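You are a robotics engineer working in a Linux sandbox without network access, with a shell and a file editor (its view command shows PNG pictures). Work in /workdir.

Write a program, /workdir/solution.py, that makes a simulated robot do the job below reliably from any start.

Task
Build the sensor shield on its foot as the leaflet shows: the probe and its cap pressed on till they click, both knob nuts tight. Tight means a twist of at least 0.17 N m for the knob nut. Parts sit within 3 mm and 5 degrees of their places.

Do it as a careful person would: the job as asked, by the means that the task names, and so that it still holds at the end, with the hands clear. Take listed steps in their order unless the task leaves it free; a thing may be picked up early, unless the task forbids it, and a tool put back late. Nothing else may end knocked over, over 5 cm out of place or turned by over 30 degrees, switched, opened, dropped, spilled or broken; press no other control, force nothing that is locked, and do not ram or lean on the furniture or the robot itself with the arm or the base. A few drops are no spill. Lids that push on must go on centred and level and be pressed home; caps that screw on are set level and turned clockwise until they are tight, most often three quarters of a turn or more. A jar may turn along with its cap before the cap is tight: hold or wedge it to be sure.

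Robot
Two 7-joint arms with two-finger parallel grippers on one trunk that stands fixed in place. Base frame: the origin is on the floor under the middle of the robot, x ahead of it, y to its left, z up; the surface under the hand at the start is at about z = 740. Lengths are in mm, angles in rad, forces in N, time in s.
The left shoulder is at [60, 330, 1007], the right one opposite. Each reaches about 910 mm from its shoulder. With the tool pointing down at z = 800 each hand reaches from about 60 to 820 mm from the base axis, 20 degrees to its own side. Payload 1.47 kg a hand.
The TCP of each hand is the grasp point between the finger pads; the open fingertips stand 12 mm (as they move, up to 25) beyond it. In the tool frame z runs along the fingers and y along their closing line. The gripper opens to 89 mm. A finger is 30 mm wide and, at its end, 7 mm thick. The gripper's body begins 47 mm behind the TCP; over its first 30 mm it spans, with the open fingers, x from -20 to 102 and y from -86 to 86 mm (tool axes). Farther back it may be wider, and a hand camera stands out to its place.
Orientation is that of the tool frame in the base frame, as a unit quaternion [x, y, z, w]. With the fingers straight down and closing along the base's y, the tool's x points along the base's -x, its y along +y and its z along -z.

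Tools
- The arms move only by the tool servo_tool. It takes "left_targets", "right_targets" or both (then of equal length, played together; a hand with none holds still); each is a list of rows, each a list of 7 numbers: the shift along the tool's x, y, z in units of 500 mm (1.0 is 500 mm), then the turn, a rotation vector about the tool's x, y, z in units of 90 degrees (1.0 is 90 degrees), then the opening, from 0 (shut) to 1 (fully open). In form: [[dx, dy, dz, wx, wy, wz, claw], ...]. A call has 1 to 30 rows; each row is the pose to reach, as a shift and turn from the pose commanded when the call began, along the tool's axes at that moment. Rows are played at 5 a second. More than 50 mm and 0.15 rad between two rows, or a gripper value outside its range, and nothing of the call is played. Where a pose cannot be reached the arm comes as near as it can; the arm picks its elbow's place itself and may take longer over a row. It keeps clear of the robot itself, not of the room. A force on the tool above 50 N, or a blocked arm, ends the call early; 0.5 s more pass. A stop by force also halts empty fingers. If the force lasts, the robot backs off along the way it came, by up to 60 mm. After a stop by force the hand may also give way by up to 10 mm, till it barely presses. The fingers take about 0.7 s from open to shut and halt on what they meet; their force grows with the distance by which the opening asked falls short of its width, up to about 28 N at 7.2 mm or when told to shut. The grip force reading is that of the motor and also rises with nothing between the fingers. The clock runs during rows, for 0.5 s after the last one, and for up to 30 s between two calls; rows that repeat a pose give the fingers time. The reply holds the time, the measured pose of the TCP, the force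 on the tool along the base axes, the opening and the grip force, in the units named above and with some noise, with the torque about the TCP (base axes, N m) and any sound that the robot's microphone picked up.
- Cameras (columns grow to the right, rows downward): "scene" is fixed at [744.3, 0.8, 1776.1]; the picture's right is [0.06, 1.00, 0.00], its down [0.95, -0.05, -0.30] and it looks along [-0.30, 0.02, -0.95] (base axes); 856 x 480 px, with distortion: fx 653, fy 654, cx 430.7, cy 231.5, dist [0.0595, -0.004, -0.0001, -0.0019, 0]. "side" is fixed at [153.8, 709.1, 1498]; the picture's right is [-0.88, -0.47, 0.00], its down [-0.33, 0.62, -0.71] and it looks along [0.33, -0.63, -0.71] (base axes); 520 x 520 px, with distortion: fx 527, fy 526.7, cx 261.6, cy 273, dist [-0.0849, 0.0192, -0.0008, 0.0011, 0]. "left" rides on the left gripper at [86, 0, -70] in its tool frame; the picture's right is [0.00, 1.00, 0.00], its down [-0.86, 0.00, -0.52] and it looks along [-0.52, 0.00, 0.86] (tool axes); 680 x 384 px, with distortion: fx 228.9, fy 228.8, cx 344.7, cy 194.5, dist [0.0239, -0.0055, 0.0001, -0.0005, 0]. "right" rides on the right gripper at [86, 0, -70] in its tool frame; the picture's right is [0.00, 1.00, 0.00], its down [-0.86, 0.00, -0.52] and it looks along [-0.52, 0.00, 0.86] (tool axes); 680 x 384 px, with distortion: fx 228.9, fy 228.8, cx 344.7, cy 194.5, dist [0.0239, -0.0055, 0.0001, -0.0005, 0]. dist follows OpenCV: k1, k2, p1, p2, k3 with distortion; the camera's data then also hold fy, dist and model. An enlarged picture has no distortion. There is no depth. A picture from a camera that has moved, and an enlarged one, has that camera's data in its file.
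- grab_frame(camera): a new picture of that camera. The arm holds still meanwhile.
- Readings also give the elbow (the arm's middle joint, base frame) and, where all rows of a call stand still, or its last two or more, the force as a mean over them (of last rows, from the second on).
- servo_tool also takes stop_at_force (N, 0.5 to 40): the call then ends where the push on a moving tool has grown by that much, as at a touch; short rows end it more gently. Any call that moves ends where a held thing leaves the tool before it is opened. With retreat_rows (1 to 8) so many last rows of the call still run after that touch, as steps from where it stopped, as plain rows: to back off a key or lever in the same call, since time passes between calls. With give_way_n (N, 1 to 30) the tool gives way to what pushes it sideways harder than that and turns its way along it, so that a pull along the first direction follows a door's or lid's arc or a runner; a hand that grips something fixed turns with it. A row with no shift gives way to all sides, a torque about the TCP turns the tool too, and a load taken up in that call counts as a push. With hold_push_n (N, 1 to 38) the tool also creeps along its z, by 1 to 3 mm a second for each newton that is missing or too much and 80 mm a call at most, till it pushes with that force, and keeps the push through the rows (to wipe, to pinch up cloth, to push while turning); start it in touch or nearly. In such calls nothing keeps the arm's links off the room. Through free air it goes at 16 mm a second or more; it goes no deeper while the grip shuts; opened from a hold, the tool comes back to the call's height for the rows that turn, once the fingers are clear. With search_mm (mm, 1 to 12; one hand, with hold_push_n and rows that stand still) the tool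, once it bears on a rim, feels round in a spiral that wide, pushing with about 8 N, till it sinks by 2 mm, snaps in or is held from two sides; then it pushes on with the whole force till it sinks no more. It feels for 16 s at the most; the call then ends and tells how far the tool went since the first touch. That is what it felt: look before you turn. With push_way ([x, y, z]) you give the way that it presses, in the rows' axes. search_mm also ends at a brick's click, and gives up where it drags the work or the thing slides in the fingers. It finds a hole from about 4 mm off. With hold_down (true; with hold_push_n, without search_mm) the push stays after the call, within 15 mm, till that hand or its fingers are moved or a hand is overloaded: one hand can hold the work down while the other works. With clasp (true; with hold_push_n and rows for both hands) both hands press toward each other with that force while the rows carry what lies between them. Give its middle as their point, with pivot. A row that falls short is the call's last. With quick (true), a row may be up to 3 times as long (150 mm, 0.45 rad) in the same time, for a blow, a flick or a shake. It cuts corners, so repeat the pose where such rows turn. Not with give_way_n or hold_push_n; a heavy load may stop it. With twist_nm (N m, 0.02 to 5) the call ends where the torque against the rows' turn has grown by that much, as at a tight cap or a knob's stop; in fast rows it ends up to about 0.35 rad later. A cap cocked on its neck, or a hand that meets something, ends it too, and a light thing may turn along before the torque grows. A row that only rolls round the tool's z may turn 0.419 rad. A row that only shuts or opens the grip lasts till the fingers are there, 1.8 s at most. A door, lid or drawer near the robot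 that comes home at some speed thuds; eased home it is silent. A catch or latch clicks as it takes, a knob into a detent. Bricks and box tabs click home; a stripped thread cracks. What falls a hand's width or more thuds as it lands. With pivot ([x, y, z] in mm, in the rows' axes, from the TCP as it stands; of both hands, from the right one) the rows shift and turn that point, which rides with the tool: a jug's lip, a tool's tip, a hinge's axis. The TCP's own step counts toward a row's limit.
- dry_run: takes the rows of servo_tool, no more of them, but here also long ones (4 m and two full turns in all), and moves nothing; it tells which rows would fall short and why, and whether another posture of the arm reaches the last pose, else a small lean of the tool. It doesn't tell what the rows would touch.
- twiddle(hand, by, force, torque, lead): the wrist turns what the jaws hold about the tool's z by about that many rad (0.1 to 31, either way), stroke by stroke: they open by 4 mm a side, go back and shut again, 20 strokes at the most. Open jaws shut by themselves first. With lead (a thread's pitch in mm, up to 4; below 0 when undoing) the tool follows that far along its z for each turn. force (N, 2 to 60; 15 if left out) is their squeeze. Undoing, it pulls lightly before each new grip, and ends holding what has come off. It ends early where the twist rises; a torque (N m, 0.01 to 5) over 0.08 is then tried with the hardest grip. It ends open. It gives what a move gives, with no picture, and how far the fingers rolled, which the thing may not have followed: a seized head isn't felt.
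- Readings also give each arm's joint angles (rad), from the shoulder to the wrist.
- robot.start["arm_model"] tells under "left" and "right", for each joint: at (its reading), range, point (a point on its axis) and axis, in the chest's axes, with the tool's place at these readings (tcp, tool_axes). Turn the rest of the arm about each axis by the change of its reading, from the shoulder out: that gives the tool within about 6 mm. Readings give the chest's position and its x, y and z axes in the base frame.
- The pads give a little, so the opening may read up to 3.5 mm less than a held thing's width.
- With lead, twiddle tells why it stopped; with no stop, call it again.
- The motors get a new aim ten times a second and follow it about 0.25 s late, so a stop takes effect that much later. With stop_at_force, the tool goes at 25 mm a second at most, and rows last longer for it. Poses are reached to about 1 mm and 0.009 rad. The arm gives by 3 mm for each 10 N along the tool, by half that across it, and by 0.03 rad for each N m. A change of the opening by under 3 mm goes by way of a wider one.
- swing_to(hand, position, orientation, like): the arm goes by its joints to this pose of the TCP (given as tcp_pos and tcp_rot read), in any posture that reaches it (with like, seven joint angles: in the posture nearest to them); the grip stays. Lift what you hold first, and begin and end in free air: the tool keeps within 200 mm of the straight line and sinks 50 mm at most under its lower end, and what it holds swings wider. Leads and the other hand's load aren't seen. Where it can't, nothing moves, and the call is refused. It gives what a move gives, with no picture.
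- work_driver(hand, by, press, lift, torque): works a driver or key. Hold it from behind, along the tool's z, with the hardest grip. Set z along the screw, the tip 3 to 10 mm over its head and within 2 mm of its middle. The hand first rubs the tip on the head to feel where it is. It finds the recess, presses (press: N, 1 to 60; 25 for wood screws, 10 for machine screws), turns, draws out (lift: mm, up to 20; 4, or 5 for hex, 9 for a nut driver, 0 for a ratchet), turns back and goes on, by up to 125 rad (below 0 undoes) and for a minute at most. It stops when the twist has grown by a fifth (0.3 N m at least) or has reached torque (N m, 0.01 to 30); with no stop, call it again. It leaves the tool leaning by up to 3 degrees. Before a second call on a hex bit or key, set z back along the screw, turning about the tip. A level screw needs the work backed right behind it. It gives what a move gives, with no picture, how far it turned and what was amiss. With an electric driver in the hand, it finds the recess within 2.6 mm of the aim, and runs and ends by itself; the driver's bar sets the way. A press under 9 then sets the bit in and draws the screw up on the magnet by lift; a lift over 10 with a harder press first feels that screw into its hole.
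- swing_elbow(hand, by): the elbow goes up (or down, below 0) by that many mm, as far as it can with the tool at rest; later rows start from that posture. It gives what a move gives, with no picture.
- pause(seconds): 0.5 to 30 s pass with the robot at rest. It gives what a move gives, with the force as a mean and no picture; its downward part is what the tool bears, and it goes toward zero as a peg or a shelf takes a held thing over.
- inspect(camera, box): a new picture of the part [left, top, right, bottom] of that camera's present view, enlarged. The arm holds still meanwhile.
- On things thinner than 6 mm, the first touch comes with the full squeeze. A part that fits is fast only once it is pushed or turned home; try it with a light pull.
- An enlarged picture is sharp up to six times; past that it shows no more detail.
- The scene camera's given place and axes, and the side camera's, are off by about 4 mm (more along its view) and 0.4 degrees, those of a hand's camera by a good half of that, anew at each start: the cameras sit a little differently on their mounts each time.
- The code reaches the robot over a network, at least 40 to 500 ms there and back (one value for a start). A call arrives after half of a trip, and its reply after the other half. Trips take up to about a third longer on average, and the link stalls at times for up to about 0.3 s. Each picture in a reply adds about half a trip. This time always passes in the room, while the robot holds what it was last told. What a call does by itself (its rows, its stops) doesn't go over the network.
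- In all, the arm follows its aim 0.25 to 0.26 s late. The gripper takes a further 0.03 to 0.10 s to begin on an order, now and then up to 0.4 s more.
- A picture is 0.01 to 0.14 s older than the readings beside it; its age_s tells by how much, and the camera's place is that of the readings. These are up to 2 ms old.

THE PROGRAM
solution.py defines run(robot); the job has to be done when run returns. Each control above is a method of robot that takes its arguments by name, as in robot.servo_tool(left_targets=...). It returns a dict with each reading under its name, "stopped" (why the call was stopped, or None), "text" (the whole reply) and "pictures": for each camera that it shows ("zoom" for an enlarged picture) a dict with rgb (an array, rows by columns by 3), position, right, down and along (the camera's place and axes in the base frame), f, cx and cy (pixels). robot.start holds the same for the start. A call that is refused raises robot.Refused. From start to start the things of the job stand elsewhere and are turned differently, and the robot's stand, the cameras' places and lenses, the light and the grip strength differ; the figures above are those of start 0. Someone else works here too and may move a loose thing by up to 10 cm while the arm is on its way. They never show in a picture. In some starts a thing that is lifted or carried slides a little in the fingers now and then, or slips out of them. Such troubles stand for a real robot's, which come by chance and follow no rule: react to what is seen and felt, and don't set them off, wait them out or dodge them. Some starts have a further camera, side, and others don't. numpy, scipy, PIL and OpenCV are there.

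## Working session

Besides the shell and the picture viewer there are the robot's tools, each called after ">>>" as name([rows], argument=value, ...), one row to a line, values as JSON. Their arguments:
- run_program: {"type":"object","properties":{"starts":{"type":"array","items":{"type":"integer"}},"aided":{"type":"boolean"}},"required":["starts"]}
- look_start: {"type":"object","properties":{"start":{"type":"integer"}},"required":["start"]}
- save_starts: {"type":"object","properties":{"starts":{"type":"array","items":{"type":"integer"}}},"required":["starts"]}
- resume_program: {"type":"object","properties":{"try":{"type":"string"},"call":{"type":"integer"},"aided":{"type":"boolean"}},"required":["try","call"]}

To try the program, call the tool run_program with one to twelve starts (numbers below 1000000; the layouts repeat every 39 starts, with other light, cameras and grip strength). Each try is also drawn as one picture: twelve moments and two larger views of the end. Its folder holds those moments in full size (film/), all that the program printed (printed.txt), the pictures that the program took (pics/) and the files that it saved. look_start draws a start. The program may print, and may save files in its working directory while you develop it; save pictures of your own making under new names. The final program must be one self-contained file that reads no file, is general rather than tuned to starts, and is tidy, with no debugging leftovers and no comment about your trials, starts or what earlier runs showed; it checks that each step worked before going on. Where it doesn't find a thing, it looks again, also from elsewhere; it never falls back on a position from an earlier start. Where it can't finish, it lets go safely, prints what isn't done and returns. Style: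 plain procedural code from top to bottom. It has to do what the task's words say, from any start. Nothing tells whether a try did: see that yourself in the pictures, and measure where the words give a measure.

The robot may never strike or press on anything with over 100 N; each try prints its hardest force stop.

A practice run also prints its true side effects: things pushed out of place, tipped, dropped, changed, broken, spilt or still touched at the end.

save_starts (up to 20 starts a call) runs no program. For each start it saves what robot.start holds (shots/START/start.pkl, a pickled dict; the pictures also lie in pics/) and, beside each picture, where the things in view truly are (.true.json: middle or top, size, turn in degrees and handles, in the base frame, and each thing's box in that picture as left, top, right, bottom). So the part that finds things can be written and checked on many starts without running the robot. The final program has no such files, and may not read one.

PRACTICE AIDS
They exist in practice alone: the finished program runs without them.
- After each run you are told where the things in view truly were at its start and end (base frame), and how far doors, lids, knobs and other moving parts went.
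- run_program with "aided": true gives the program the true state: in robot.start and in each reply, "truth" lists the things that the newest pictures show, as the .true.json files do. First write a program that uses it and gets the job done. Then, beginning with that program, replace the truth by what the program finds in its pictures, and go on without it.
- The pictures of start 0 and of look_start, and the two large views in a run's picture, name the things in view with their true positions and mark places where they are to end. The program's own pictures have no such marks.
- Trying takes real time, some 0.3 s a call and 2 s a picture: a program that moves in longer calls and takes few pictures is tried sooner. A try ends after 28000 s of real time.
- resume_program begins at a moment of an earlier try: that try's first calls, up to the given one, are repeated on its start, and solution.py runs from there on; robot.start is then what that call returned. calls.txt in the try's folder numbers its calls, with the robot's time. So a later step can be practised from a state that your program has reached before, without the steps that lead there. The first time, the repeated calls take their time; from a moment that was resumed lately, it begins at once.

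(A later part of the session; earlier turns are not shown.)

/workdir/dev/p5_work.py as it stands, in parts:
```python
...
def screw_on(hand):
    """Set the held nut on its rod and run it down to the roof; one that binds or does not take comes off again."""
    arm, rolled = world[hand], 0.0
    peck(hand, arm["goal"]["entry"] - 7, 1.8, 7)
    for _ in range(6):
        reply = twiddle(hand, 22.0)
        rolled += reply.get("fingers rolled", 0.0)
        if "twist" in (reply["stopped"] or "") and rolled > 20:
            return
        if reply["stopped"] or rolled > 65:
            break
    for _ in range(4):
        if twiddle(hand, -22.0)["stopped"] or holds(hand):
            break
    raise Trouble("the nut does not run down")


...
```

View /workdir/m.png

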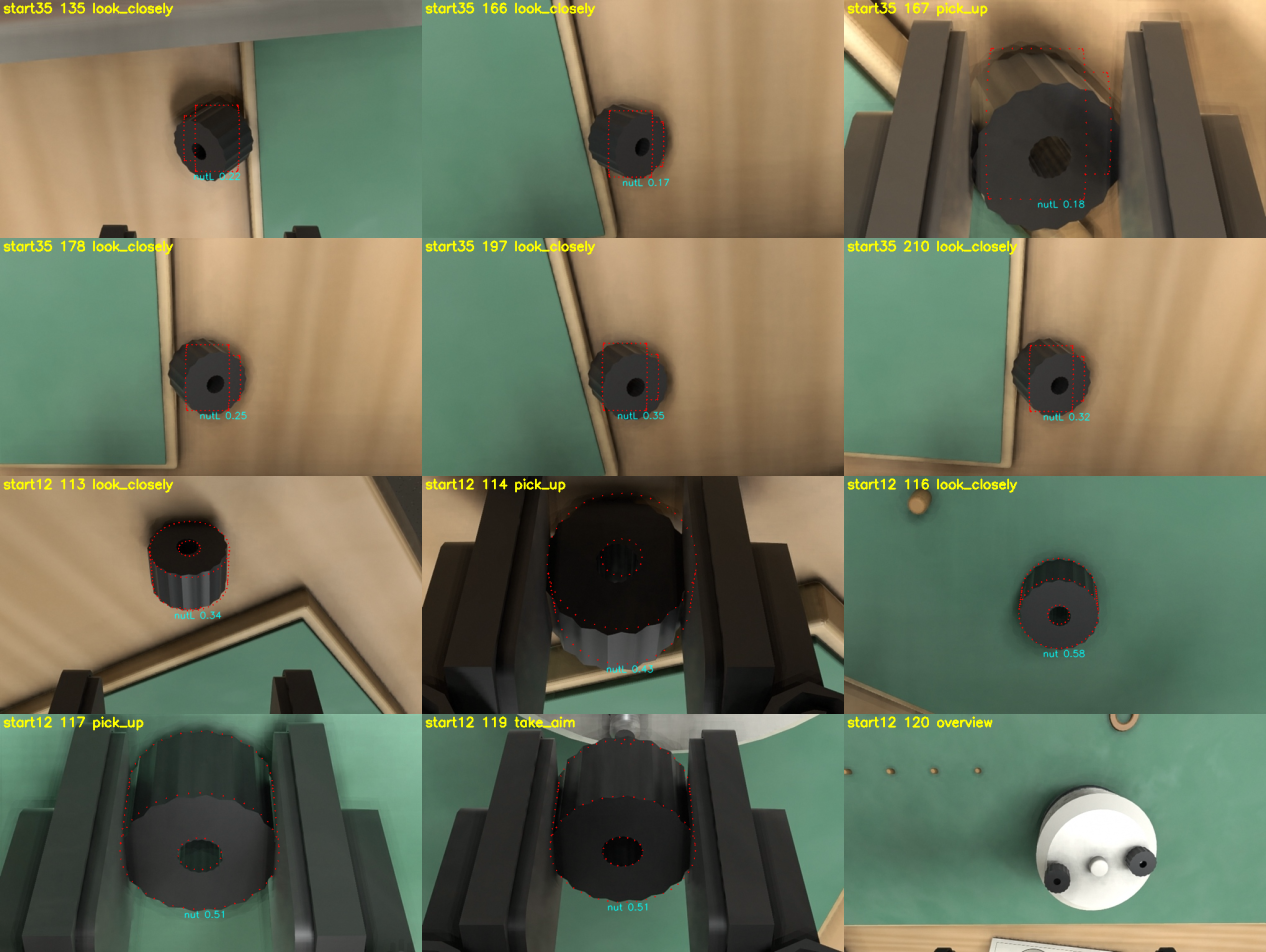

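```bash
cd /workdir; for r in runs/020_start{26,27,28,29,30,31,32,38,8,9} runs/018_start37; do echo == $r; awk '/checkpoint 17 /{f=1} f' $r/o.txt | grep -E "^(peck|tighten|line_up|pick_up)|>|TROUBLE" | sed -e 's/twiddle<screw_on<put/tw/; s/the twist at the wrist rose to the torque asked for/TWIST/; s/fingers rolled/roll/; s/turn_nut<tighten<with_retries/turn/; s/the torque on the tool changed by as much as was asked/TORQUE/' | cut -c1-170 | head -28; done
```

```text
== runs/020_start26
look_closely t1040 c773 v143 nut [ 522.7 -162.5  760. ] 0.54 -> nut [ 523.1 -162.8  760. ] 0.46 n2
line_up t1040 c773 v143 right nut [ 523.1 -162.8  760. ] 0.46 way [330   0   0  10] -> screw yaw 0 tilt 0 cost 1.9
pick_up t1048 c780 v144 w 21.2 held [-0.7  0.1 33.2]
shift_foot t1052 c784 v145  [0.28 0.12] -0.14 -> [581.1   20.25] 89.9
peck t1058 c788 v146 off [0.4 0.1 5.8] F [-2.3, -1.1, 4.4] w 21.2
   > tw [1119.2, 789] [581.4  57.6 895.6] F [0.1, 0.0, -0.2] T [-0.03, 0.0, 0.0] w 32.5  {'roll': 21.118, 'strokes': 7}
   > tw [1192.3, 790] [581.4  57.6 893. ] F [-0.1, -0.8, 0.3] T [0.01, 0.0, 0.0] w 32.5 TWIST {'roll': 16.65, 'strokes': 8}
look_closely t1198 c796 v148 nut [ 463.  -375.2  760. ] 0.49 -> nut [ 463.2 -374.3  760. ] 0.30 n1
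line_up t1198 c796 v148 right nut [ 463.2 -374.3  760. ] 0.30 way [90  0  0 10] -> screw yaw 75 tilt 0 cost 2.0
pick_up t1206 c802 v149 w 22.9 held [-0.9  0.1 31.7]
shift_foot t1211 c806 v150  [0.15 0.97] 0.15 -> [581.26  21.22] 90.0
peck t1219 c813 v151 off [0.2 0.2 6.3] F [-2.1, -1.3, 4.0] w 22.9
   > tw [1286.9, 814] [581.  -16.8 895. ] F [0.8, 1.3, 0.3] T [-0.01, 0.01, 0.02] w 34.8  {'roll': 19.373, 'strokes': 7}
   > tw [1362.6, 815] [580.8 -16.4 891.7] F [-0.5, 0.3, -0.6] T [-0.01, 0.02, 0.03] w 34.8 TWIST {'roll': 17.994, 'strokes': 8}
shift_foot t1366 c820 v153  [-0.22 -0.84] 0.34 -> [581.04  20.37] 90.4
   > turn [1379.7, 828] [580.9 -17.  890.6] F [0.7, 0.9, -0.5] T [-0.02, 0.02, -0.07] w 21.2 row 19: the torque grew by the amount asked {}
   > turn [1382.3, 829] [581.3 -16.9 890. ] F [-5.0, -3.1, 12.5] T [-0.11, 0.08, 0.29] w 21.6  {}
tighten t1385 c831 v153 -1
shift_foot t1387 c834 v154  [-0.09 -0.04] -0.05 -> [580.95  20.34] 90.3
   > turn [1405.7, 846] [582.2  58.4 889.4] F [-1.1, 0.7, -0.4] T [-0.09, -0.02, -0.04] w 21.1 row 23: the torque grew by the amount asked {}
   > turn [1408.2, 847] [582.7  58.4 888.9] F [-5.0, -2.9, 10.1] T [-0.06, 0.15, 0.22] w 21.6  {}
tighten t1412 c849 v154 -2
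shift_foot t1416 c852 v155  [0.5  0.38] -0.48 -> [581.45  20.71] 89.8
   > turn [1423.1, 857] [581.4 -16.4 889.5] F [1.0, -0.4, 1.4] T [-0.05, -0.03, -0.07] w 21.2 row 10: the torque grew by the amount asked {}
   > turn [1425.9, 858] [581.5 -15.8 888.2] F [-3.3, -2.8, 10.7] T [-0.08, 0.11, 0.14] w 22.6  {}
tighten t1428 c860 v155 -1
shift_foot t1431 c863 v156  [-0.38  0.12] -0.19 -> [581.07  20.84] 89.6
   > turn [1438.8, 868] [581.7  59.6 888. ] F [-0.5, -1.0, -0.5] T [-0.03, -0.01, -0.09] w 21.1 row 14: the torque grew by the amount asked {}
== runs/020_start27
look_closely t843 c586 v125 nut [ 387.6 -161.4  760. ] 0.49 -> nut [ 387.6 -161.8  760. ] 0.44 n2
line_up t843 c586 v125 right nut [ 387.6 -161.8  760. ] 0.44 way [195   0   0  10] -> screw yaw 180 tilt 0 cost 1.9
pick_up t849 c591 v126 w 22.7 held [-1.1  0.1 32.8]
shift_foot t852 c594 v127  [ 0.06 -0.09] -0.09 -> [429.13 -29.32] 89.9
   > lower<peck<screw_on [860.4, 602] [429.5   7.8 897.8] F [1.0, 0.2, 0.6] T [-0.08, 0.06, 0.01] w 22.7 row 7: FORCE {}
peck t860 c602 v128 off [-0.8  0.1  6. ] F [1.0, 0.2, 0.6] w 22.7
   > tw [919.5, 603] [429.    8.5 895.6] F [-0.6, 0.2, 0.2] T [-0.02, -0.02, 0.0] w 34.7  {'roll': 17.628, 'strokes': 7}
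   > tw [987.1, 604] [429.1   9.  892.4] F [-0.4, 1.2, -1.2] T [-0.01, -0.01, 0.0] w 34.6  {'roll': 18.85, 'strokes': 7}
   > tw [1008.7, 605] [428.4   9.2 891.9] F [0.4, -0.1, -0.3] T [0.0, 0.0, 0.0] w 33.9 TWIST {'roll': 1.501, 'strokes': 3}
look_closely t1014 c611 v130 nut [ 443.8 -334.5  760. ] 0.54 -> nut [ 443.7 -334.3  760. ] 0.37 n1
line_up t1014 c611 v130 right nut [ 443.7 -334.3  760. ] 0.37 way [120   0   0  10] -> screw yaw 120 tilt 0 cost 1.9
pick_up t1020 c616 v131 w 22.0 held [ 0.6 -0.  32.1]
shift_foot t1024 c619 v132  [0.22 2.09] 0.43 -> [429.35 -27.23] 90.3
   > lower<peck<screw_on [1031.5, 626] [429.5 -64.1 899.6] F [-0.8, 0.4, 0.1] T [-0.01, 0.02, -0.02] w 22.0 row 7: FORCE {}
shift_foot t1034 c629 v134  [ 0.03 -0.12] 0.04 -> [429.38 -27.36] 90.4
   > lower<peck<screw_on [1045.1, 641] [429.  -64.2 897.4] F [0.0, -0.6, 1.6] T [0.01, -0.04, -0.02] w 22.0 row 7: FORCE {}
peck t1045 c641 v135 off [-0.1 -0.3  6.4] F [0.0, -0.6, 1.6] w 22.0
   > tw [1113.3, 642] [429.  -65.4 894.9] F [0.5, 1.5, -0.4] T [0.0, 0.0, -0.01] w 33.5  {'roll': 19.897, 'strokes': 7}
   > tw [1188.4, 643] [427.9 -65.1 892. ] F [-0.1, 0.0, -0.2] T [-0.01, 0.01, -0.02] w 32.7 TWIST {'roll': 18.012, 'strokes': 8}
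shift_foot t1193 c648 v137  [-0.22 -1.09] -0.53 -> [429.16 -28.45] 89.8
   > turn [1202.8, 652] [429.4 -65.2 890.9] F [-0.8, 0.3, 0.0] T [0.02, 0.0, -0.04] w 21.6 row 18: the torque grew by the amount asked {}
   > turn [1205.4, 653] [429.5 -65.1 890.8] F [-5.0, -3.8, 11.4] T [-0.03, 0.18, 0.28] w 21.6  {}
tighten t1208 c655 v137 -1
shift_foot t1210 c658 v138  [-0.06 -0.15] 0.00 -> [429.1  -28.61] 89.8
   > turn [1220.1, 662] [430.2   9.8 888.1] F [-0.5, 0.2, 1.1] T [-0.04, 0.02, -0.03] w 21.2 row 18: the torque grew by the amount asked {}
   > turn [1222.7, 663] [430.5   9.8 888. ] F [-4.9, -4.4, 9.8] T [-0.02, 0.18, 0.26] w 21.2  {}
tighten t1226 c665 v138 -2
shift_foot t1229 c668 v139  [0.38 0.71] -0.29 -> [429.48 -27.89] 89.5
== runs/020_start28
look_closely t771 c601 v115 nut [ 694.2 -155.   749. ] 0.54 -> nut [ 693.3 -155.   749. ] 0.42 n2
line_up t771 c601 v115 right nut [ 693.3 -155.   749. ] 0.42 way [180   0   0  10] -> screw yaw 180 tilt 0 cost 1.8
pick_up t785 c611 v116 w 22.5 held [ 0.7  0.1 32.4]
shift_foot t789 c614 v117  [-0.28  0.31] -0.05 -> [530.42 120.87] 89.9
   > lower<peck<screw_on [799.1, 625] [530.4 157.8 900. ] F [-1.0, -0.5, 0.5] T [-0.02, 0.02, 0.02] w 22.5 row 7: FORCE {}
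shift_foot t801 c628 v119  [0.06 0.16] 0.01 -> [530.48 121.03] 89.9
   > lower<peck<screw_on [807.0, 633] [529.4 157.9 897.7] F [0.5, 0.9, 1.9] T [-0.02, 0.05, 0.0] w 22.5 row 8: FORCE {}
peck t807 c633 v120 off [-0.4 -0.   6.3] F [0.5, 0.9, 1.9] w 22.5
   > tw [866.1, 634] [528.8 158.6 895.3] F [-0.4, 0.5, 0.1] T [0.0, 0.01, 0.01] w 34.0  {'roll': 17.802, 'strokes': 7}
   > tw [934.0, 635] [529.1 158.7 892.1] F [-0.5, 0.8, -0.2] T [0.02, 0.01, -0.08] w 33.7  {'roll': 18.85, 'strokes': 7}
   > tw [956.3, 636] [529.4 158.6 892. ] F [-0.3, -0.1, 0.3] T [-0.01, 0.02, 0.02] w 33.1 TWIST {'roll': 1.518, 'strokes': 3}
look_closely t964 c643 v122 nut [456.8 -84.8 760. ] 0.52 -> nut [456.8 -84.4 760. ] 0.39 n1
line_up t964 c643 v122 right nut [456.8 -84.4 760. ] 0.39 way [75  0  0 10] -> screw yaw 60 tilt 0 cost 1.9
pick_up t973 c650 v123 w 22.4 held [ 0.5  0.2 31.3]
shift_foot t977 c654 v124  [-0.28  1.38] 1.10 -> [530.2 122.4] 91.0
peck t983 c660 v125 off [-0.2 -0.4  6.3] F [-3.2, -1.6, 5.7] w 22.0
   > tw [1052.2, 661] [531.2  84.7 893.4] F [-0.4, -0.3, 0.2] T [0.02, -0.01, -0.01] w 33.5  {'roll': 18.85, 'strokes': 7}
   > tw [1121.0, 662] [531.2  83.7 890.5] F [0.4, 0.1, -0.4] T [0.02, 0.04, 0.02] w 32.5  {'roll': 18.85, 'strokes': 7}
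   > tw [1142.7, 663] [531.2  83.6 890.4] F [0.7, 0.5, 0.4] T [0.0, 0.0, 0.04] w 32.7 TWIST {'roll': 0.663, 'strokes': 2}
shift_foot t1149 c668 v127  [-0.28 -0.81] 0.42 -> [529.92 121.59] 91.4
   > turn [1161.1, 674] [531.4  84.3 891.1] F [0.1, 0.6, -0.1] T [0.04, 0.01, 0.05] w 22.0 row 19: the torque grew by the amount asked {}
   > turn [1163.9, 675] [531.9  85.1 890.6] F [-4.6, -3.8, 10.7] T [-0.16, 0.14, 0.18] w 22.5  {}
tighten t1166 c677 v127 -1
shift_foot t1169 c680 v128  [ 0.12 -0.31] -0.10 -> [530.05 121.28] 91.3
   > turn [1185.8, 690] [530.1 159.4 889.8] F [-1.3, 1.3, 0.8] T [0.02, 0.03, -0.03] w 21.3 row 22: the torque grew by the amount asked {}
   > turn [1188.3, 691] [530.3 159.3 889.7] F [-4.2, -4.5, 11.6] T [-0.01, 0.13, 0.21] w 21.3  {}
tighten t1191 c693 v128 -2
shift_foot t1196 c698 v129  [0.38 1.31] -0.49 -> [530.42 122.6 ] 90.8
== runs/020_start29
look_closely t1098 c562 v113 nut [ 759.  -339.2  749. ] 0.37 -> nut [ 759.  -339.1  749. ] 0.47 n2
line_up t1098 c562 v113 right nut [ 759.  -339.1  749. ] 0.47 way [195   0   0  10] -> screw yaw -120 tilt 0 cost 1.9
pick_up t1108 c568 v114 w 21.3 held [ 0.  -0.1 31.8]
shift_foot t1116 c572 v115  [-0.28 -0.03] 0.05 -> [579.02 -29.6 ] 90.1
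   > lower<peck<screw_on [1125.3, 577] [579.7   7.7 898.9] F [-0.1, -0.6, -0.1] T [0.01, -0.01, 0.0] w 21.3 row 7: FORCE {}
peck t1125 c577 v116 off [0.7 0.2 8. ] F [-0.1, -0.6, -0.1] w 21.3
   > tw [1186.4, 578] [579.1   7.  897. ] F [0.4, -0.2, 0.2] T [0.01, 0.01, 0.02] w 32.3  {'roll': 19.199, 'strokes': 7}
   > tw [1254.5, 579] [578.9   8.1 895. ] F [0.3, 0.8, -0.1] T [0.01, -0.03, 0.03] w 32.3  {'roll': 18.675, 'strokes': 7}
   > tw [1286.3, 580] [578.8   7.9 894.7] F [-0.2, -0.7, 0.1] T [0.02, -0.03, -0.01] w 32.3 TWIST {'roll': 3.211, 'strokes': 4}
look_closely t1296 c586 v118 nut [ 498.3 -223.   760. ] 0.51 -> nut [ 498.2 -223.1  760. ] 0.36 n1
line_up t1296 c586 v118 right nut [ 498.2 -223.1  760. ] 0.36 way [90  0  0 10] -> screw yaw 75 tilt 0 cost 1.9
pick_up t1308 c593 v119 w 22.5 held [ 0.2 -0.1 32.7]
shift_foot t1314 c597 v120  [0.31 1.66] 0.38 -> [579.33 -27.94] 90.5
peck t1324 c602 v121 off [ 0.1 -0.3  6.6] F [-2.8, -1.1, 5.4] w 22.5
   > tw [1393.5, 603] [579.4 -65.8 896.3] F [-0.1, 0.2, 0.5] T [-0.01, 0.0, 0.01] w 34.7  {'roll': 19.373, 'strokes': 7}
   > tw [1468.0, 604] [579.9 -66.6 894. ] F [-0.2, -1.1, -0.5] T [-0.03, -0.05, -0.02] w 34.7 TWIST {'roll': 18.012, 'strokes': 8}
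shift_foot t1474 c609 v123  [ 0.  -1.1] -0.20 -> [579.33 -29.04] 90.3
   > turn [1489.6, 615] [580.  -65.6 888.6] F [0.6, 0.0, 0.8] T [0.06, -0.02, -0.11] w 21.2 row 20: the torque grew by the amount asked {}
   > turn [1492.7, 616] [580.2 -65.5 888.6] F [-5.6, -2.9, 12.5] T [-0.15, 0.18, 0.3] w 21.7  {}
tighten t1496 c618 v123 -1
shift_foot t1500 c621 v124  [-0.06 -0.22] -0.00 -> [579.27 -29.25] 90.3
   > turn [1518.1, 628] [580.8   8.8 888.5] F [-0.1, -0.2, 0.0] T [-0.05, 0.01, -0.09] w 21.5 row 23: the torque grew by the amount asked {}
   > turn [1521.2, 629] [581.    8.6 888.4] F [-4.8, -3.0, 11.8] T [-0.05, 0.04, 0.32] w 21.6  {}
tighten t1525 c631 v124 -2
shift_foot t1530 c634 v125  [0.19 0.84] -0.39 -> [579.46 -28.41] 89.9
   > turn [1539.7, 639] [579.6 -64.4 890. ] F [0.3, 1.1, 0.2] T [0.0, -0.05, -0.17] w 21.4 row 11: the torque grew by the amount asked {}
   > turn [1542.8, 640] [579.9 -64.4 889.8] F [-5.3, -4.0, 11.3] T [-0.06, 0.11, 0.32] w 21.5  {}
tighten t1547 c642 v125 -1
== runs/020_start30
look_closely t878 c600 v111 nutL180 [ 742.6 -183.2  751.4] 0.48 -> nutL2 [ 738.6 -182.5  751.4] 0.40 n2
look_closely t898 c607 v112 nutL-77 [ 537.5 -303.4  751.4] 0.36 -> nutL-79 [ 537.3 -304.1  751.4] 0.33 n2
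line_up t898 c607 v112 right nutL-79 [ 537.3 -304.1  751.4] 0.33 way [-79.  45.   6.  10.] -> rest yaw -30 tilt -45 cost 8.5
pick_up t907 c613 v113 w 21.3 held [ 5.6  0.1 31.8]
   > swing<swing<cross_over [909.4, 615] [ 542.8 -322.2  890.6] F [0.5, 0.2, 0.3] T [-0.02, 0.01, 0.03] w 0.0 stopped: the held thing left the tool {}
look_closely t930 c625 v115 nutL-180 [ 742.3 -183.6  751.4] 0.43 -> nutL2 [ 738.7 -182.4  751.4] 0.40 n2
look_closely t943 c631 v116 nut [ 534.6 -293.9  749. ] 0.36 -> nut [ 534.2 -292.2  749. ] 0.19 n2
line_up t943 c631 v116 right nut [ 534.2 -292.2  749. ] 0.19 way [90  0 -8 10] -> rest yaw 90 tilt 0 cost 4.0
pick_up t952 c637 v117 w 21.3 held [-16.4   0.1  30. ]
look_closely t973 c649 v118 nut [550. -80. 760.] 1.00 -> nut [550.1 -81.5 760. ] 0.50 n2
line_up t973 c649 v118 left nut [550.1 -81.5 760. ] 0.50 way [ 0  0  0 10] -> screw yaw 0 tilt 0 cost 1.8
pick_up t980 c655 v119 w 21.1 held [-0.  -0.1 32.6]
shift_foot t983 c658 v120  [0.15 0.16] -0.24 -> [578.61 120.47] 89.8
peck t992 c665 v121 off [0.5 0.2 5.9] F [-0.4, -1.0, 6.8] w 21.1
   > tw [1060.7, 666] [579.2 158.1 894.9] F [0.3, -0.2, 0.0] T [0.04, -0.02, 0.03] w 32.4  {'roll': 18.675, 'strokes': 7}
   > tw [1129.0, 667] [579.  158.1 892.5] F [-0.3, 0.6, 0.2] T [0.03, -0.01, -0.02] w 32.4  {'roll': 19.024, 'strokes': 7}
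   > tw [1148.7, 668] [578.7 158.1 892.4] F [0.4, -0.4, -0.9] T [-0.03, 0.0, 0.01] w 32.4 TWIST {'roll': 0.314, 'strokes': 2}
look_closely t1185 c676 v123 nutL2 [ 738.7 -182.4  751.4] 0.40 -> nutL1 [ 739.2 -182.1  751.4] 0.34 n1
line_up t1185 c676 v123 right nutL1 [ 739.2 -182.1  751.4] 0.34 way [181.   0.   0.  10.] -> rest yaw -180 tilt 0 cost 1.2
pick_up t1197 c684 v124 w 21.2 held [-11.6   0.   15.8]
   > lower<set_down<put [1203.6, 688] [573.3 -55.  778. ] F [0.5, 0.2, 0.1] T [-0.01, -0.02, -0.03] w 21.2 row 13: FORCE {}
look_closely t1210 c692 v125 nutL-0 [570.  -55.  762.4] 1.00 -> nutL0 [570.6 -55.1 762.4] 0.46 n1
line_up t1210 c692 v125 right nutL0 [570.6 -55.1 762.4] 0.46 way [180. -20. -16.  10.] -> rest yaw -90 tilt 70 cost 6.4
pick_up t1220 c698 v126 w 21.3 held [-16.5  -0.1  25.6]
   > lower<set_down<put [1232.2, 703] [570.1 -73.2 776.5] F [-0.3, 0.0, 1.3] T [0.02, -0.01, 0.0] w 21.3 row 12: FORCE {}
look_closely t1240 c709 v127 nut [570. -55. 760.] 1.00 -> nut [570.4 -55.  760. ] 0.52 n1
line_up t1240 c709 v127 right nut [570.4 -55.  760. ] 0.52 way [ 0  0  0 10] -> screw yaw -0 tilt 0 cost 1.9
pick_up t1248 c715 v128 w 21.3 held [-1.   0.2 31.1]
== runs/020_start31
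look_closely t768 c555 v113 nut [ 755.6 -252.4  749. ] 0.56 -> nut [ 754.4 -252.3  749. ] 0.44 n2
line_up t768 c555 v113 right nut [ 754.4 -252.3  749. ] 0.44 way [195   0   0  10] -> screw yaw -120 tilt 0 cost 1.9
pick_up t777 c562 v114 w 23.0 held [-1.3 -0.1 35.3]
shift_foot t783 c566 v115  [0.25 0.  ] -0.09 -> [580.37  20.6 ] 89.9
peck t789 c572 v116 off [-0.4  0.3  6.6] F [1.4, 1.1, 3.1] w 23.0
   > tw [847.5, 573] [579.9  58.2 897.8] F [0.9, -0.5, 0.1] T [-0.03, 0.02, -0.03] w 34.3  {'roll': 19.024, 'strokes': 7}
   > tw [915.1, 574] [580.2  58.1 895.7] F [0.0, -0.2, -0.4] T [0.01, 0.03, 0.01] w 34.3  {'roll': 18.85, 'strokes': 7}
   > tw [935.2, 575] [580.4  58.3 895.9] F [0.4, -0.4, -0.5] T [0.03, 0.0, 0.02] w 32.9 TWIST {'roll': 0.489, 'strokes': 2}
look_closely t963 c582 v118 nutL-171 [ 736.7 -308.8  751.3] 0.28 -> nut [ 735.4 -308.3  749. ] 0.44 n1
look_closely t970 c584 v119 nut [ 735.4 -308.3  749. ] 0.44 -> nut [ 735.5 -308.   749. ] 0.45 n1
line_up t970 c584 v119 right nut [ 735.5 -308.   749. ] 0.45 way [210   0   0  10] -> screw yaw -150 tilt 0 cost 4.4
pick_up t980 c591 v120 w 22.5 held [-0.4 -0.2 37. ]
shift_foot t982 c594 v121  [-0.03  1.1 ] 0.53 -> [580.34  21.7 ] 90.4
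   > lower<peck<screw_on [993.4, 606] [582.  -15.1 902.1] F [0.0, 0.6, 0.9] T [-0.02, 0.04, -0.03] w 21.2 row 7: FORCE {}
peck t993 c606 v122 off [1.  0.2 6.1] F [0.0, 0.6, 0.9] w 21.2
   > tw [1052.5, 607] [580.5 -16.8 899.6] F [-0.6, 0.3, -0.1] T [0.0, -0.03, -0.02] w 32.4  {'roll': 18.675, 'strokes': 7}
   > tw [1119.9, 608] [580.8 -17.  897.4] F [0.7, -0.6, 0.3] T [-0.04, 0.02, 0.0] w 32.4  {'roll': 18.85, 'strokes': 7}
   > tw [1142.0, 609] [580.3 -17.  897. ] F [-0.5, -0.2, 0.9] T [0.0, -0.02, 0.0] w 32.4 TWIST {'roll': 0.82, 'strokes': 2}
shift_foot t1148 c614 v124  [ 0.25 -0.47] -0.09 -> [580.59  21.23] 90.3
   > turn [1160.5, 619] [581.4 -16.  889.6] F [0.0, 1.0, -0.6] T [-0.01, 0.0, -0.15] w 21.4 row 22: the torque grew by the amount asked {}
   > turn [1163.1, 620] [581.6 -16.  889.5] F [-3.5, -2.1, 11.8] T [-0.08, 0.2, 0.25] w 21.6  {}
tighten t1166 c622 v124 -1
shift_foot t1169 c625 v125  [-0.18 -0.81] 0.10 -> [580.41  20.41] 90.4
   > turn [1185.1, 634] [581.4  58.5 888.2] F [1.1, 0.6, -0.3] T [0.07, 0.06, -0.12] w 21.3 row 25: the torque grew by the amount asked {}
   > turn [1187.7, 635] [581.6  58.3 888. ] F [-3.1, -1.9, 10.1] T [-0.09, 0.08, 0.31] w 21.5  {}
tighten t1190 c637 v125 -2
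shift_foot t1195 c642 v126  [0.44 0.77] -0.39 -> [580.85  21.19] 90.0
   > turn [1202.0, 646] [581.3 -14.2 889.6] F [-0.9, 0.6, 0.7] T [0.06, 0.12, -0.25] w 21.1 row 13: the torque grew by the amount asked {}
== runs/020_start32
look_closely t825 c587 v114 nut [486.1 -71.5 760. ] 0.53 -> nut [486.4 -71.2 760. ] 0.47 n2
line_up t825 c587 v114 left nut [486.4 -71.2 760. ] 0.47 way [30  0  0 10] -> screw yaw 60 tilt 0 cost 1.8
pick_up t831 c593 v115 w 20.9 held [ 0.3 -0.1 33.3]
shift_foot t834 c596 v116  [-0.03  0.28] -0.34 -> [530.08 119.66] 89.9
peck t842 c604 v117 off [0.1 0.3 6.2] F [-1.2, 1.2, 5.2] w 20.9
   > tw [910.7, 605] [530.1 156.9 896.4] F [-0.4, -0.1, 0.2] T [0.0, -0.01, 0.04] w 32.2  {'roll': 19.897, 'strokes': 7}
   > tw [987.2, 606] [529.8 156.8 893.1] F [0.0, -0.6, 0.1] T [-0.03, 0.0, -0.04] w 32.6 TWIST {'roll': 17.558, 'strokes': 8}
look_closely t996 c613 v119 nut [ 507.8 -270.3  760. ] 0.55 -> nut [ 507.7 -270.6  760. ] 0.42 n1
line_up t996 c613 v119 right nut [ 507.7 -270.6  760. ] 0.42 way [210   0   0  10] -> screw yaw -120 tilt 0 cost 2.0
pick_up t1004 c619 v120 w 23.0 held [-0.8 -0.1 31.4]
shift_foot t1008 c622 v121  [-0.22  0.5 ] 0.82 -> [529.86 120.16] 90.8
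peck t1020 c634 v122 off [-0.2 -0.3  6. ] F [-0.5, -1.3, 4.0] w 23.0
   > tw [1078.6, 635] [529.8  82.3 894. ] F [-0.9, -0.1, -0.2] T [0.03, 0.0, 0.0] w 34.8  {'roll': 19.024, 'strokes': 7}
   > tw [1152.4, 636] [529.3  81.7 890.5] F [0.5, -0.2, -0.4] T [-0.01, 0.01, 0.02] w 34.8 TWIST {'roll': 18.012, 'strokes': 8}
shift_foot t1156 c641 v124  [-0.41 -0.03] -0.34 -> [529.45 120.12] 90.4
   > turn [1168.7, 647] [530.7  83.7 888.6] F [0.9, 0.6, -0.8] T [-0.04, -0.04, -0.07] w 21.3 row 22: the torque grew by the amount asked {}
   > turn [1171.3, 648] [531.   83.7 888.5] F [-4.1, -4.6, 11.6] T [-0.1, 0.15, 0.26] w 21.4  {}
tighten t1174 c650 v124 -1
shift_foot t1178 c655 v125  [ 0.31 -0.03] -0.00 -> [529.76 120.09] 90.4
   > turn [1189.8, 659] [529.6 157.1 889.7] F [-1.0, -0.9, 1.0] T [0.04, 0.09, -0.01] w 21.0 row 21: the torque grew by the amount asked {}
   > turn [1192.4, 660] [529.8 157.2 889.4] F [-3.9, -3.0, 11.8] T [-0.09, 0.15, 0.25] w 21.6  {}
tighten t1195 c662 v125 -2
shift_foot t1200 c667 v126  [-0.21  0.69] -0.63 -> [529.55 120.77] 89.8
   > turn [1207.9, 672] [529.6  84.6 888.7] F [-1.0, 1.1, 0.0] T [-0.02, 0.07, -0.2] w 21.1 row 13: the torque grew by the amount asked {}
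   > turn [1210.5, 673] [529.9  84.7 888.5] F [-6.0, -5.2, 13.0] T [-0.01, 0.2, 0.29] w 21.5  {}
tighten t1213 c675 v126 -1
shift_foot t1216 c678 v127  [ 0.69 -0.22] 0.09 -> [530.24 120.55] 89.9
   > turn [1222.4, 682] [530.2 158.4 891.4] F [0.9, 0.2, 1.4] T [0.08, -0.01, -0.12] w 21.0 row 12: the torque grew by the amount asked {}
== runs/020_start38
look_closely t814 c559 v108 nut [ 328.5 -136.5  749. ] 0.45 -> nut [ 328.  -136.5  749. ] 0.43 n2
line_up t814 c559 v108 right nut [ 328.  -136.5  749. ] 0.43 way [ 0  0  0 10] -> screw yaw 0 tilt 0 cost 2.1
pick_up t822 c565 v109 w 21.1 held [-0.4  0.1 32.6]
shift_foot t827 c569 v110  [0.25 0.19] 0.00 -> [531.04  70.83] 90.1
peck t839 c581 v111 off [0.1 0.2 6.1] F [-1.4, -1.7, 4.4] w 21.1
   > tw [900.6, 582] [530.8 108.6 895.4] F [0.2, 0.2, -0.3] T [0.0, -0.02, 0.01] w 32.3  {'roll': 21.118, 'strokes': 7}
   > tw [974.9, 583] [530.9 108.2 893.6] F [0.5, -0.3, -0.1] T [0.02, 0.0, -0.01] w 32.9 TWIST {'roll': 16.493, 'strokes': 8}
look_closely t984 c590 v113 nut [ 688.7 -266.7  749. ] 0.37 -> nut [ 688.6 -266.2  749. ] 0.38 n1
line_up t984 c590 v113 right nut [ 688.6 -266.2  749. ] 0.38 way [120   0   0  10] -> screw yaw 120 tilt 0 cost 4.4
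pick_up t995 c597 v114 w 22.8 held [ 0.1  0.  37.4]
shift_foot t999 c600 v115  [-0.43  1.18] 0.19 -> [530.61  72.01] 90.3
peck t1010 c610 v116 off [-0.3 -0.6  6.2] F [-3.5, -2.3, 4.5] w 22.8
   > tw [1068.1, 611] [531.1  34.2 901.3] F [-0.2, 0.3, 0.3] T [0.02, 0.02, 0.0] w 34.9  {'roll': 17.279, 'strokes': 7}
   > tw [1136.1, 612] [530.9  33.8 897.9] F [-0.5, -0.1, 0.5] T [-0.02, 0.02, -0.03] w 34.9  {'roll': 18.5, 'strokes': 7}
   > tw [1158.9, 613] [531.1  33.8 897.6] F [0.0, -0.8, 0.5] T [0.0, 0.02, 0.0] w 34.0 TWIST {'roll': 2.356, 'strokes': 3}
shift_foot t1163 c618 v118  [ 0.25 -0.69] 0.29 -> [530.86  71.33] 90.6
   > turn [1175.4, 622] [532.5  35.6 889. ] F [0.5, 0.3, -0.1] T [-0.04, -0.02, -0.1] w 21.2 row 22: the torque grew by the amount asked {}
   > turn [1178.2, 623] [533.   35.3 888.9] F [-4.4, -3.3, 11.1] T [-0.14, 0.13, 0.33] w 21.2  {}
tighten t1182 c625 v118 -1
shift_foot t1185 c628 v119  [ 0.22 -0.38] -0.25 -> [531.08  70.95] 90.3
   > turn [1199.9, 636] [532.4 108.9 888.6] F [-1.5, -1.9, 11.4] T [0.08, 0.11, 0.18] w 21.3  {}
shift_foot t1208 c643 v120  [-0.06  0.25] -0.29 -> [531.02  71.2 ] 90.1
   > turn [1215.7, 647] [531.1 109.8 888.8] F [-0.8, 1.0, 1.5] T [-0.04, -0.01, -0.18] w 21.3 row 14: the torque grew by the amount asked {}
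   > turn [1218.3, 648] [531.4 110.  888.7] F [-5.2, -5.3, 13.0] T [-0.26, 0.12, 0.26] w 21.3  {}
tighten t1221 c650 v120 -2
shift_foot t1224 c653 v121  [-0.25  0.91] 0.29 -> [530.77  72.11] 90.3
   > turn [1238.6, 665] [532.   37.2 889.6] F [2.0, -0.1, 1.1] T [0.16, 0.06, -0.25] w 21.2 row 14: the torque grew by the amount asked {}
   > turn [1241.4, 666] [532.4  37.2 889.6] F [-4.9, -5.0, 12.9] T [-0.1, 0.2, 0.39] w 21.2  {}
== runs/020_start8
look_closely t1131 c692 v134 nut [ 510.7 -324.1  760. ] 0.47 -> nut [ 509.8 -324.   760. ] 0.40 n2
line_up t1131 c692 v134 right nut [ 509.8 -324.   760. ] 0.40 way [165   0   0  10] -> screw yaw 180 tilt 0 cost 2.0
pick_up t1141 c698 v135 w 22.8 held [-0.3  0.2 32.6]
shift_foot t1146 c702 v136  [ 0.31 -0.19] 0.00 -> [530.33  71.42] 90.1
   > lower<peck<screw_on [1154.2, 707] [530.  108.3 898.2] F [0.2, 0.1, 1.6] T [-0.03, 0.0, 0.0] w 22.8 row 7: FORCE {}
peck t1154 c707 v137 off [-0.6 -0.4  6.6] F [0.2, 0.1, 1.6] w 22.8
   > tw [1213.9, 708] [529.7 108.4 895.9] F [0.1, 0.0, 0.2] T [0.03, 0.01, 0.03] w 35.3  {'roll': 17.802, 'strokes': 7}
   > tw [1283.3, 709] [529.9 108.6 893.9] F [-0.2, 0.1, 0.6] T [0.01, -0.02, 0.0] w 35.3  {'roll': 18.85, 'strokes': 7}
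   > tw [1304.8, 710] [530.2 108.7 893.6] F [-0.7, -0.6, 0.6] T [-0.02, 0.01, 0.02] w 35.3 TWIST {'roll': 1.117, 'strokes': 3}
look_closely t1313 c716 v139 nut [ 331.4 -237.2  749. ] 0.26 -> nut [ 330.4 -236.9  749. ] 0.39 n1
line_up t1313 c716 v139 right nut [ 330.4 -236.9  749. ] 0.39 way [180   0   0  10] -> screw yaw 120 tilt 0 cost 2.1
pick_up t1322 c721 v140 w 22.8 held [ 0.7  0.  31.2]
shift_foot t1328 c725 v141  [-0.25  0.88] -0.09 -> [530.08  72.3 ] 90.0
   > lower<peck<screw_on [1337.0, 731] [530.1  35.4 896.9] F [-0.2, 0.1, 0.6] T [-0.02, -0.01, 0.02] w 22.8 row 7: FORCE {}
peck t1337 c731 v142 off [ 0.1 -0.6  6.7] F [-0.2, 0.1, 0.6] w 22.8
   > tw [1404.8, 732] [530.1  34.8 894.4] F [0.6, 0.0, -0.7] T [0.0, 0.02, 0.01] w 34.9  {'roll': 19.897, 'strokes': 7}
   > tw [1479.4, 733] [530.8  34.3 891.3] F [0.4, -0.4, 0.3] T [-0.01, 0.0, -0.02] w 34.9 TWIST {'roll': 17.907, 'strokes': 8}
shift_foot t1485 c738 v144  [-0.18 -0.62] 0.19 -> [529.9   71.67] 90.2
   > turn [1501.3, 746] [530.2  35.5 890.5] F [-0.2, 0.3, -0.1] T [0.01, -0.01, -0.1] w 21.1 row 19: the torque grew by the amount asked {}
   > turn [1504.1, 747] [530.3  35.6 890.4] F [-5.7, -4.5, 12.5] T [-0.19, 0.1, 0.31] w 21.8  {}
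tighten t1507 c749 v144 -1
shift_foot t1511 c752 v145  [0.88 0.09] -0.01 -> [530.77  71.77] 90.2
   > turn [1525.5, 757] [531.3 110.2 886.9] F [-3.8, -2.1, 10.0] T [0.02, 0.03, 0.0] w 22.4  {}
shift_foot t1534 c764 v146  [-0.31  0.56] -0.39 -> [530.46  72.33] 89.8
   > turn [1546.0, 770] [531.1 110.5 887.7] F [0.4, 1.4, 0.6] T [-0.15, -0.01, -0.18] w 21.1 row 18: the torque grew by the amount asked {}
   > turn [1548.9, 771] [531.4 110.7 887.6] F [-4.1, -4.2, 12.6] T [-0.2, 0.02, 0.28] w 21.7  {}
tighten t1552 c773 v146 -2
shift_foot t1555 c776 v147  [-0.21  0.69] -0.24 -> [530.25  73.01] 89.6
== runs/020_start9
look_closely t880 c551 v115 nut [ 391.2 -452.5  749. ] 0.29 -> nut [ 391.  -452.1  749. ] 0.28 n2
line_up t880 c551 v115 right nut [ 391.  -452.1  749. ] 0.28 way [90  0  0 10] -> screw yaw 90 tilt 0 cost 2.0
pick_up t889 c556 v116 w 21.4 held [-1.1  0.1 33. ]
shift_foot t894 c560 v117  [0.07 0.31] 0.01 -> [529.36 -30.54] 90.3
   > lower<peck<screw_on [908.0, 571] [528.8   5.9 898.1] F [-1.0, -0.9, 0.8] T [0.05, 0.02, 0.02] w 21.4 row 8: FORCE {}
peck t908 c571 v118 off [-0.3  0.6  6.1] F [-1.0, -0.9, 0.8] w 21.4
   > tw [975.4, 572] [528.5   7.1 896. ] F [-0.9, 0.1, 0.2] T [-0.03, 0.04, -0.06] w 32.4  {'roll': 19.373, 'strokes': 7}
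   > tw [1051.8, 573] [528.9   7.5 893.1] F [0.5, 0.3, 0.3] T [0.01, 0.01, -0.02] w 32.5 TWIST {'roll': 18.012, 'strokes': 8}
look_closely t1059 c579 v120 nut [ 328.3 -413.6  749. ] 0.50 -> nut [ 328.6 -413.4  749. ] 0.40 n1
line_up t1059 c579 v120 right nut [ 328.6 -413.4  749. ] 0.40 way [ 0  0  0 10] -> screw yaw 60 tilt 0 cost 3.5
pick_up t1068 c585 v121 w 22.2 held [-0.5  0.1 32. ]
shift_foot t1074 c589 v122  [-0.54  1.25] 0.14 -> [528.83 -29.29] 90.5
   > lower<peck<screw_on [1089.2, 601] [529.1 -66.4 897.5] F [-0.9, 0.4, 0.7] T [-0.01, -0.1, 0.0] w 22.0 row 7: FORCE {}
peck t1089 c601 v123 off [0.2 0.4 6.5] F [-0.9, 0.4, 0.7] w 22.0
   > tw [1157.1, 602] [529.4 -66.  895.2] F [-0.2, -0.7, -0.8] T [0.0, 0.0, 0.02] w 33.7  {'roll': 19.024, 'strokes': 7}
   > tw [1225.0, 603] [530.  -66.9 893. ] F [0.4, 0.8, 0.3] T [0.0, -0.01, 0.02] w 32.5  {'roll': 18.85, 'strokes': 7}
   > tw [1245.0, 604] [530.3 -66.6 892.7] F [-0.3, -0.1, -0.4] T [-0.04, 0.0, 0.0] w 32.5 TWIST {'roll': 0.035, 'strokes': 2}
shift_foot t1251 c609 v125  [ 0.4  -0.62] 0.44 -> [529.23 -29.92] 90.9
   > turn [1263.3, 613] [530.9 -66.  890.3] F [0.4, 0.1, -0.3] T [-0.07, 0.0, -0.16] w 21.1 row 20: the torque grew by the amount asked {}
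   > turn [1266.1, 614] [531.2 -66.  890.3] F [-5.2, -2.9, 11.6] T [-0.18, 0.18, 0.27] w 21.1  {}
tighten t1269 c616 v125 -1
shift_foot t1272 c619 v126  [ 0.53 -0.12] 0.04 -> [529.76 -30.04] 91.0
   > turn [1287.6, 626] [530.2   8.2 889.9] F [-1.2, -0.5, 1.3] T [0.02, -0.01, -0.04] w 21.1 row 22: the torque grew by the amount asked {}
   > turn [1290.3, 627] [530.6   8.3 889.8] F [-4.7, -3.5, 11.4] T [-0.19, 0.14, 0.26] w 21.1  {}
tighten t1293 c629 v126 -2
shift_foot t1297 c632 v127  [-0.    0.75] -0.58 -> [529.76 -29.3 ] 90.4
   > turn [1305.5, 637] [530.  -65.7 890.2] F [1.2, -0.3, 0.2] T [0.01, 0.01, -0.22] w 21.3 row 12: the torque grew by the amount asked {}
   > turn [1308.3, 638] [530.1 -65.5 890.2] F [-3.8, -4.3, 10.8] T [-0.15, 0.26, 0.3] w 21.6  {}
== runs/018_start37
look_closely t894 c611 v120 nut [592.7 -13.9 760. ] 0.49 -> nut [592.5 -13.6 760. ] 0.36 n2
line_up t894 c611 v120 left nut [592.5 -13.6 760. ] 0.36 way [30  0  0 10] -> screw yaw 60 tilt 0 cost 1.8
pick_up t903 c618 v121 w 21.5 held [-0.5 -0.  31.9]
shift_foot t906 c621 v122  [0.16 0.22] 0.05 -> [630.11 170.78] 89.9
   > lower<peck<screw_on [916.5, 629] [630.  207.9 897.3] F [-0.5, 0.7, 0.4] T [-0.02, 0.01, -0.02] w 21.5 row 7: FORCE {}
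peck t916 c629 v123 off [0.1 0.4 6.3] F [-0.5, 0.7, 0.4] w 21.5
   > tw [984.3, 630] [630.3 208.  894.9] F [0.8, 0.4, -1.0] T [-0.02, 0.0, 0.01] w 32.6  {'roll': 19.722, 'strokes': 7}
   > tw [1059.7, 631] [630.3 208.5 893.4] F [-0.3, -0.2, -0.5] T [0.03, 0.0, 0.01] w 33.1 TWIST {'roll': 18.518, 'strokes': 8}
   > tighten<screw_on<put [1068.8, 633] [630.5 208.4 891.7] F [1.0, 0.2, 0.4] T [0.09, 0.02, -0.15] w 21.2 row 23: the torque grew by the amount asked {}
tighten t1069 c633 v123 0.8975751891493685 T [0.09, 0.02, -0.15] F [1.0, 0.2, 0.4] [630.46 208.39 891.69]
   > tighten<screw_on<put [1072.6, 635] [630.6 208.4 891.6] F [-0.2, 1.7, -0.2] T [-0.09, -0.06, -0.15] w 21.2 row 11: the torque grew by the amount asked {}
tighten t1073 c635 v123 0.04674611561772679 T [-0.09, -0.06, -0.15] F [-0.2, 1.7, -0.2] [630.56 208.39 891.59]
shift_foot t1073 c635 v123  [0.41 0.61] 0.00 -> [630.51 171.39] 89.9
look_closely t1084 c642 v125 nut [ 656.3 -267.5  749. ] 0.54 -> nutL-90 [ 656.3 -268.3  749. ] 0.35 n1
look_closely t1165 c663 v134 nut [ 656.1 -267.4  749. ] 0.51 -> nutL-90 [ 656.7 -268.2  749. ] 0.37 n1
look_closely t1252 c682 v143 nut [ 656.4 -268.3  749. ] 0.53 -> nutL-90 [ 656.4 -268.4  749. ] 0.33 n1
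 TROUBLE in line_up [1252.0, 682] no nut is found that a hand can take
 TROUBLE in do_step [1252.0, 682] no nut is found that a hand can take
```

```bash
cd /workdir; for s in 26 8 27 29 38; do echo == $s; grep -vE "^(settle|yielding|do_step|sits_right|$)" runs/020_start$s/o.txt | awk '{a[NR]=$0} /TROUBLE in (pick_up|thread_on|press_on)|left the tool/{if(NR>last+3){for(i=NR-4;i<=NR;i++)print a[i];print "--"};last=NR}' | sed -e 's/stopped: the held thing left the tool/LEFT/' | cut -c1-175; done
```

```text
== 26
look_closely t125 c47 v18 probe [377.7 -60.9 763.5] 0.29 -> probe [378.5 -60.9 763.5] 0.38 n19
line_up t125 c47 v18 right probe [378.5 -60.9 763.5] 0.38 way [ 0  0  0 10] -> press yaw -60 tilt 0 cost 1.4
seen_in_hand t131 c51 v19  d [-0.8  0.2 -0. ] rot [ 0. -0.  0.] score 0.45 offset [1.23 0.06 0.87]
pick_up t132 c52 v19 w 15.8 held [-0.6  0.2 35.6]
   > swing<swing<cross_over [135.9, 54] [508.5   1.3 903.3] F [0.4, -0.3, 0.7] T [0.01, 0.0, -0.02] w 0.0 LEFT {'heard': 'thud'}
--
look_closely t467 c300 v67 spacer [697.   61.9 759. ] 0.60 -> spacer [696.1  62.7 759. ] 0.62 n11
line_up t467 c300 v67 left spacer [696.1  62.7 759. ] 0.62 way [45  0  0 10] -> thread yaw 60 tilt 0 cost 1.9
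seen_in_hand t474 c306 v68  d [-0.8  0.1 -0. ] rot [-0. -0. -0.] score 0.62 offset [1.26 0.47 1.01]
pick_up t475 c307 v68 w 14.0 held [-0.7  0.1 29.3]
   > swing<swing<cross_over [479.4, 309] [580.9  55.9 917. ] F [-0.3, 0.7, 0.1] T [-0.03, 0.0, -0.02] w 0.4 LEFT {'heard': 'thud'}
--
seen_in_hand t718 c498 v104  d [-1.   0.  -0.4] rot [ 0.  0. -0.] score 0.54 offset [ 0.44 -0.22  1.03]
pick_up t720 c499 v104 w 12.7 held [-13.8   0.   27.4]
   > swing<swing<cross_over [722.1, 501] [532.4  10.2 919.9] F [0.4, 0.0, 0.5] T [-0.02, -0.01, -0.01] w 0.2  {'heard': 'thud'}
shift_foot t722 c502 v105  [-0.12  0.41] 0.00 -> [580.89  20.28] 89.9
   > glide<put<do_step [723.0, 503] [533.6  12.  919.9] F [0.5, 0.7, -0.4] T [-0.05, 0.06, 0.03] w 0.2 row 1: the held thing left the tool {}
--
   !! swing_to was refused: it found no way there; nothing moved
shift_foot t953 c699 v130  [ 0.12 -0.03] 0.01 -> [581.23  20.59] 89.9
   !! swing_to was refused: it found no way there; nothing moved
 TROUBLE in peck [959.8, 704] the spacer does not go over the rod
 TROUBLE in thread_on [959.8, 704] the spacer does not go over the rod
--
== 8
look_closely t610 c352 v72 ring [585.2 236.3 763. ] 0.50 -> ring [585.2 236.9 763. ] 0.51 n9
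line_up t610 c352 v72 left ring [585.2 236.9 763. ] 0.51 way [90.  0.  0. 10.] -> thread yaw 90 tilt 0 cost 2.5
seen_in_hand t618 c358 v73  d [ 0.  -0.1  0. ] rot [0. 0. 0.] score 0.45 offset [-0.27  1.09  1.33]
pick_up t620 c359 v73 w 50.2 held [-0.1 -0.1 38.7]
   > travel<look_at_rods<check_foot [621.1, 360] [584.6 237.  809.9] F [0.5, -0.8, -0.9] T [0.0, 0.01, 0.0] w 0.0 row 1: the held thing left the tool {}
--
seen_in_hand t817 c487 v97  d [ 0. -0.  0.] rot [-0.  0. -0.] score 0.57 offset [-0.27  1.03  1.35]
   > lower<peck<thread_on [829.5, 497] [529.9 104.4 898.5] F [-0.2, -0.4, 0.3] T [0.01, 0.01, -0.01] w 12.6 row 9: FORCE {}
shift_foot t836 c500 v98  [ 0.06 -0.59] 0.09 -> [530.05  71.5 ] 89.9
 TROUBLE in peck [844.4, 503] the spacer does not go over the rod
 TROUBLE in thread_on [844.4, 503] the spacer does not go over the rod
--
== 27
press_on t156 c72 v21 off [ 0.1 -1.  -0.3] F [-1.5, -1.2, 4.2] w 16.0
look_closely t163 c79 v23 cap [ 336.8 -121.1  765. ] 0.52 -> cap [ 336.9 -120.4  765. ] 0.59 n18
line_up t163 c79 v23 right cap [ 336.9 -120.4  765. ] 0.59 way [240   0   0  10] -> press yaw -135 tilt 0 cost 1.2
seen_in_hand t170 c83 v24  d [ 0. -0. -0.] rot [ 0.  0. -0.] score 0.00 offset [-1.3  -0.11  1.  ]
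 TROUBLE in pick_up [169.6, 83] the cap is not between the fingers
--
== 29
thread_on t426 c192 v41 off [-0.5  0.4  0.1] F [-0.3, -0.5, -0.9] w 50.0
look_closely t439 c199 v43 spacer [ 643.  -336.2  759. ] 0.49 -> spacer [ 643.6 -335.9  759. ] 0.61 n14
line_up t439 c199 v43 right spacer [ 643.6 -335.9  759. ] 0.61 way [15  0  0 10] -> thread yaw 60 tilt 0 cost 2.1
seen_in_hand t449 c204 v44  d [-0.  0.  0.] rot [-0.  0.  0.] score 0.00 offset [-0.66  0.76  0.8 ]
 TROUBLE in pick_up [448.6, 204] the spacer is not between the fingers
--
== 38
press_on t222 c123 v26 off [ 0.6 -0.7 -0.7] F [1.0, 1.5, 3.9] w 18.7
look_closely t238 c130 v28 spacer [649.4  29.3 759. ] 0.60 -> spacer [648.7  29.3 759. ] 0.58 n17
line_up t238 c130 v28 right spacer [648.7  29.3 759. ] 0.58 way [255   0   0  10] -> thread yaw -120 tilt 0 cost 3.0
seen_in_hand t245 c135 v29  d [-0. -0.  0.] rot [-0.  0.  0.] score 0.00 offset [ 0.84 -0.03  1.26]
 TROUBLE in pick_up [245.3, 135] the spacer is not between the fingers
--
```

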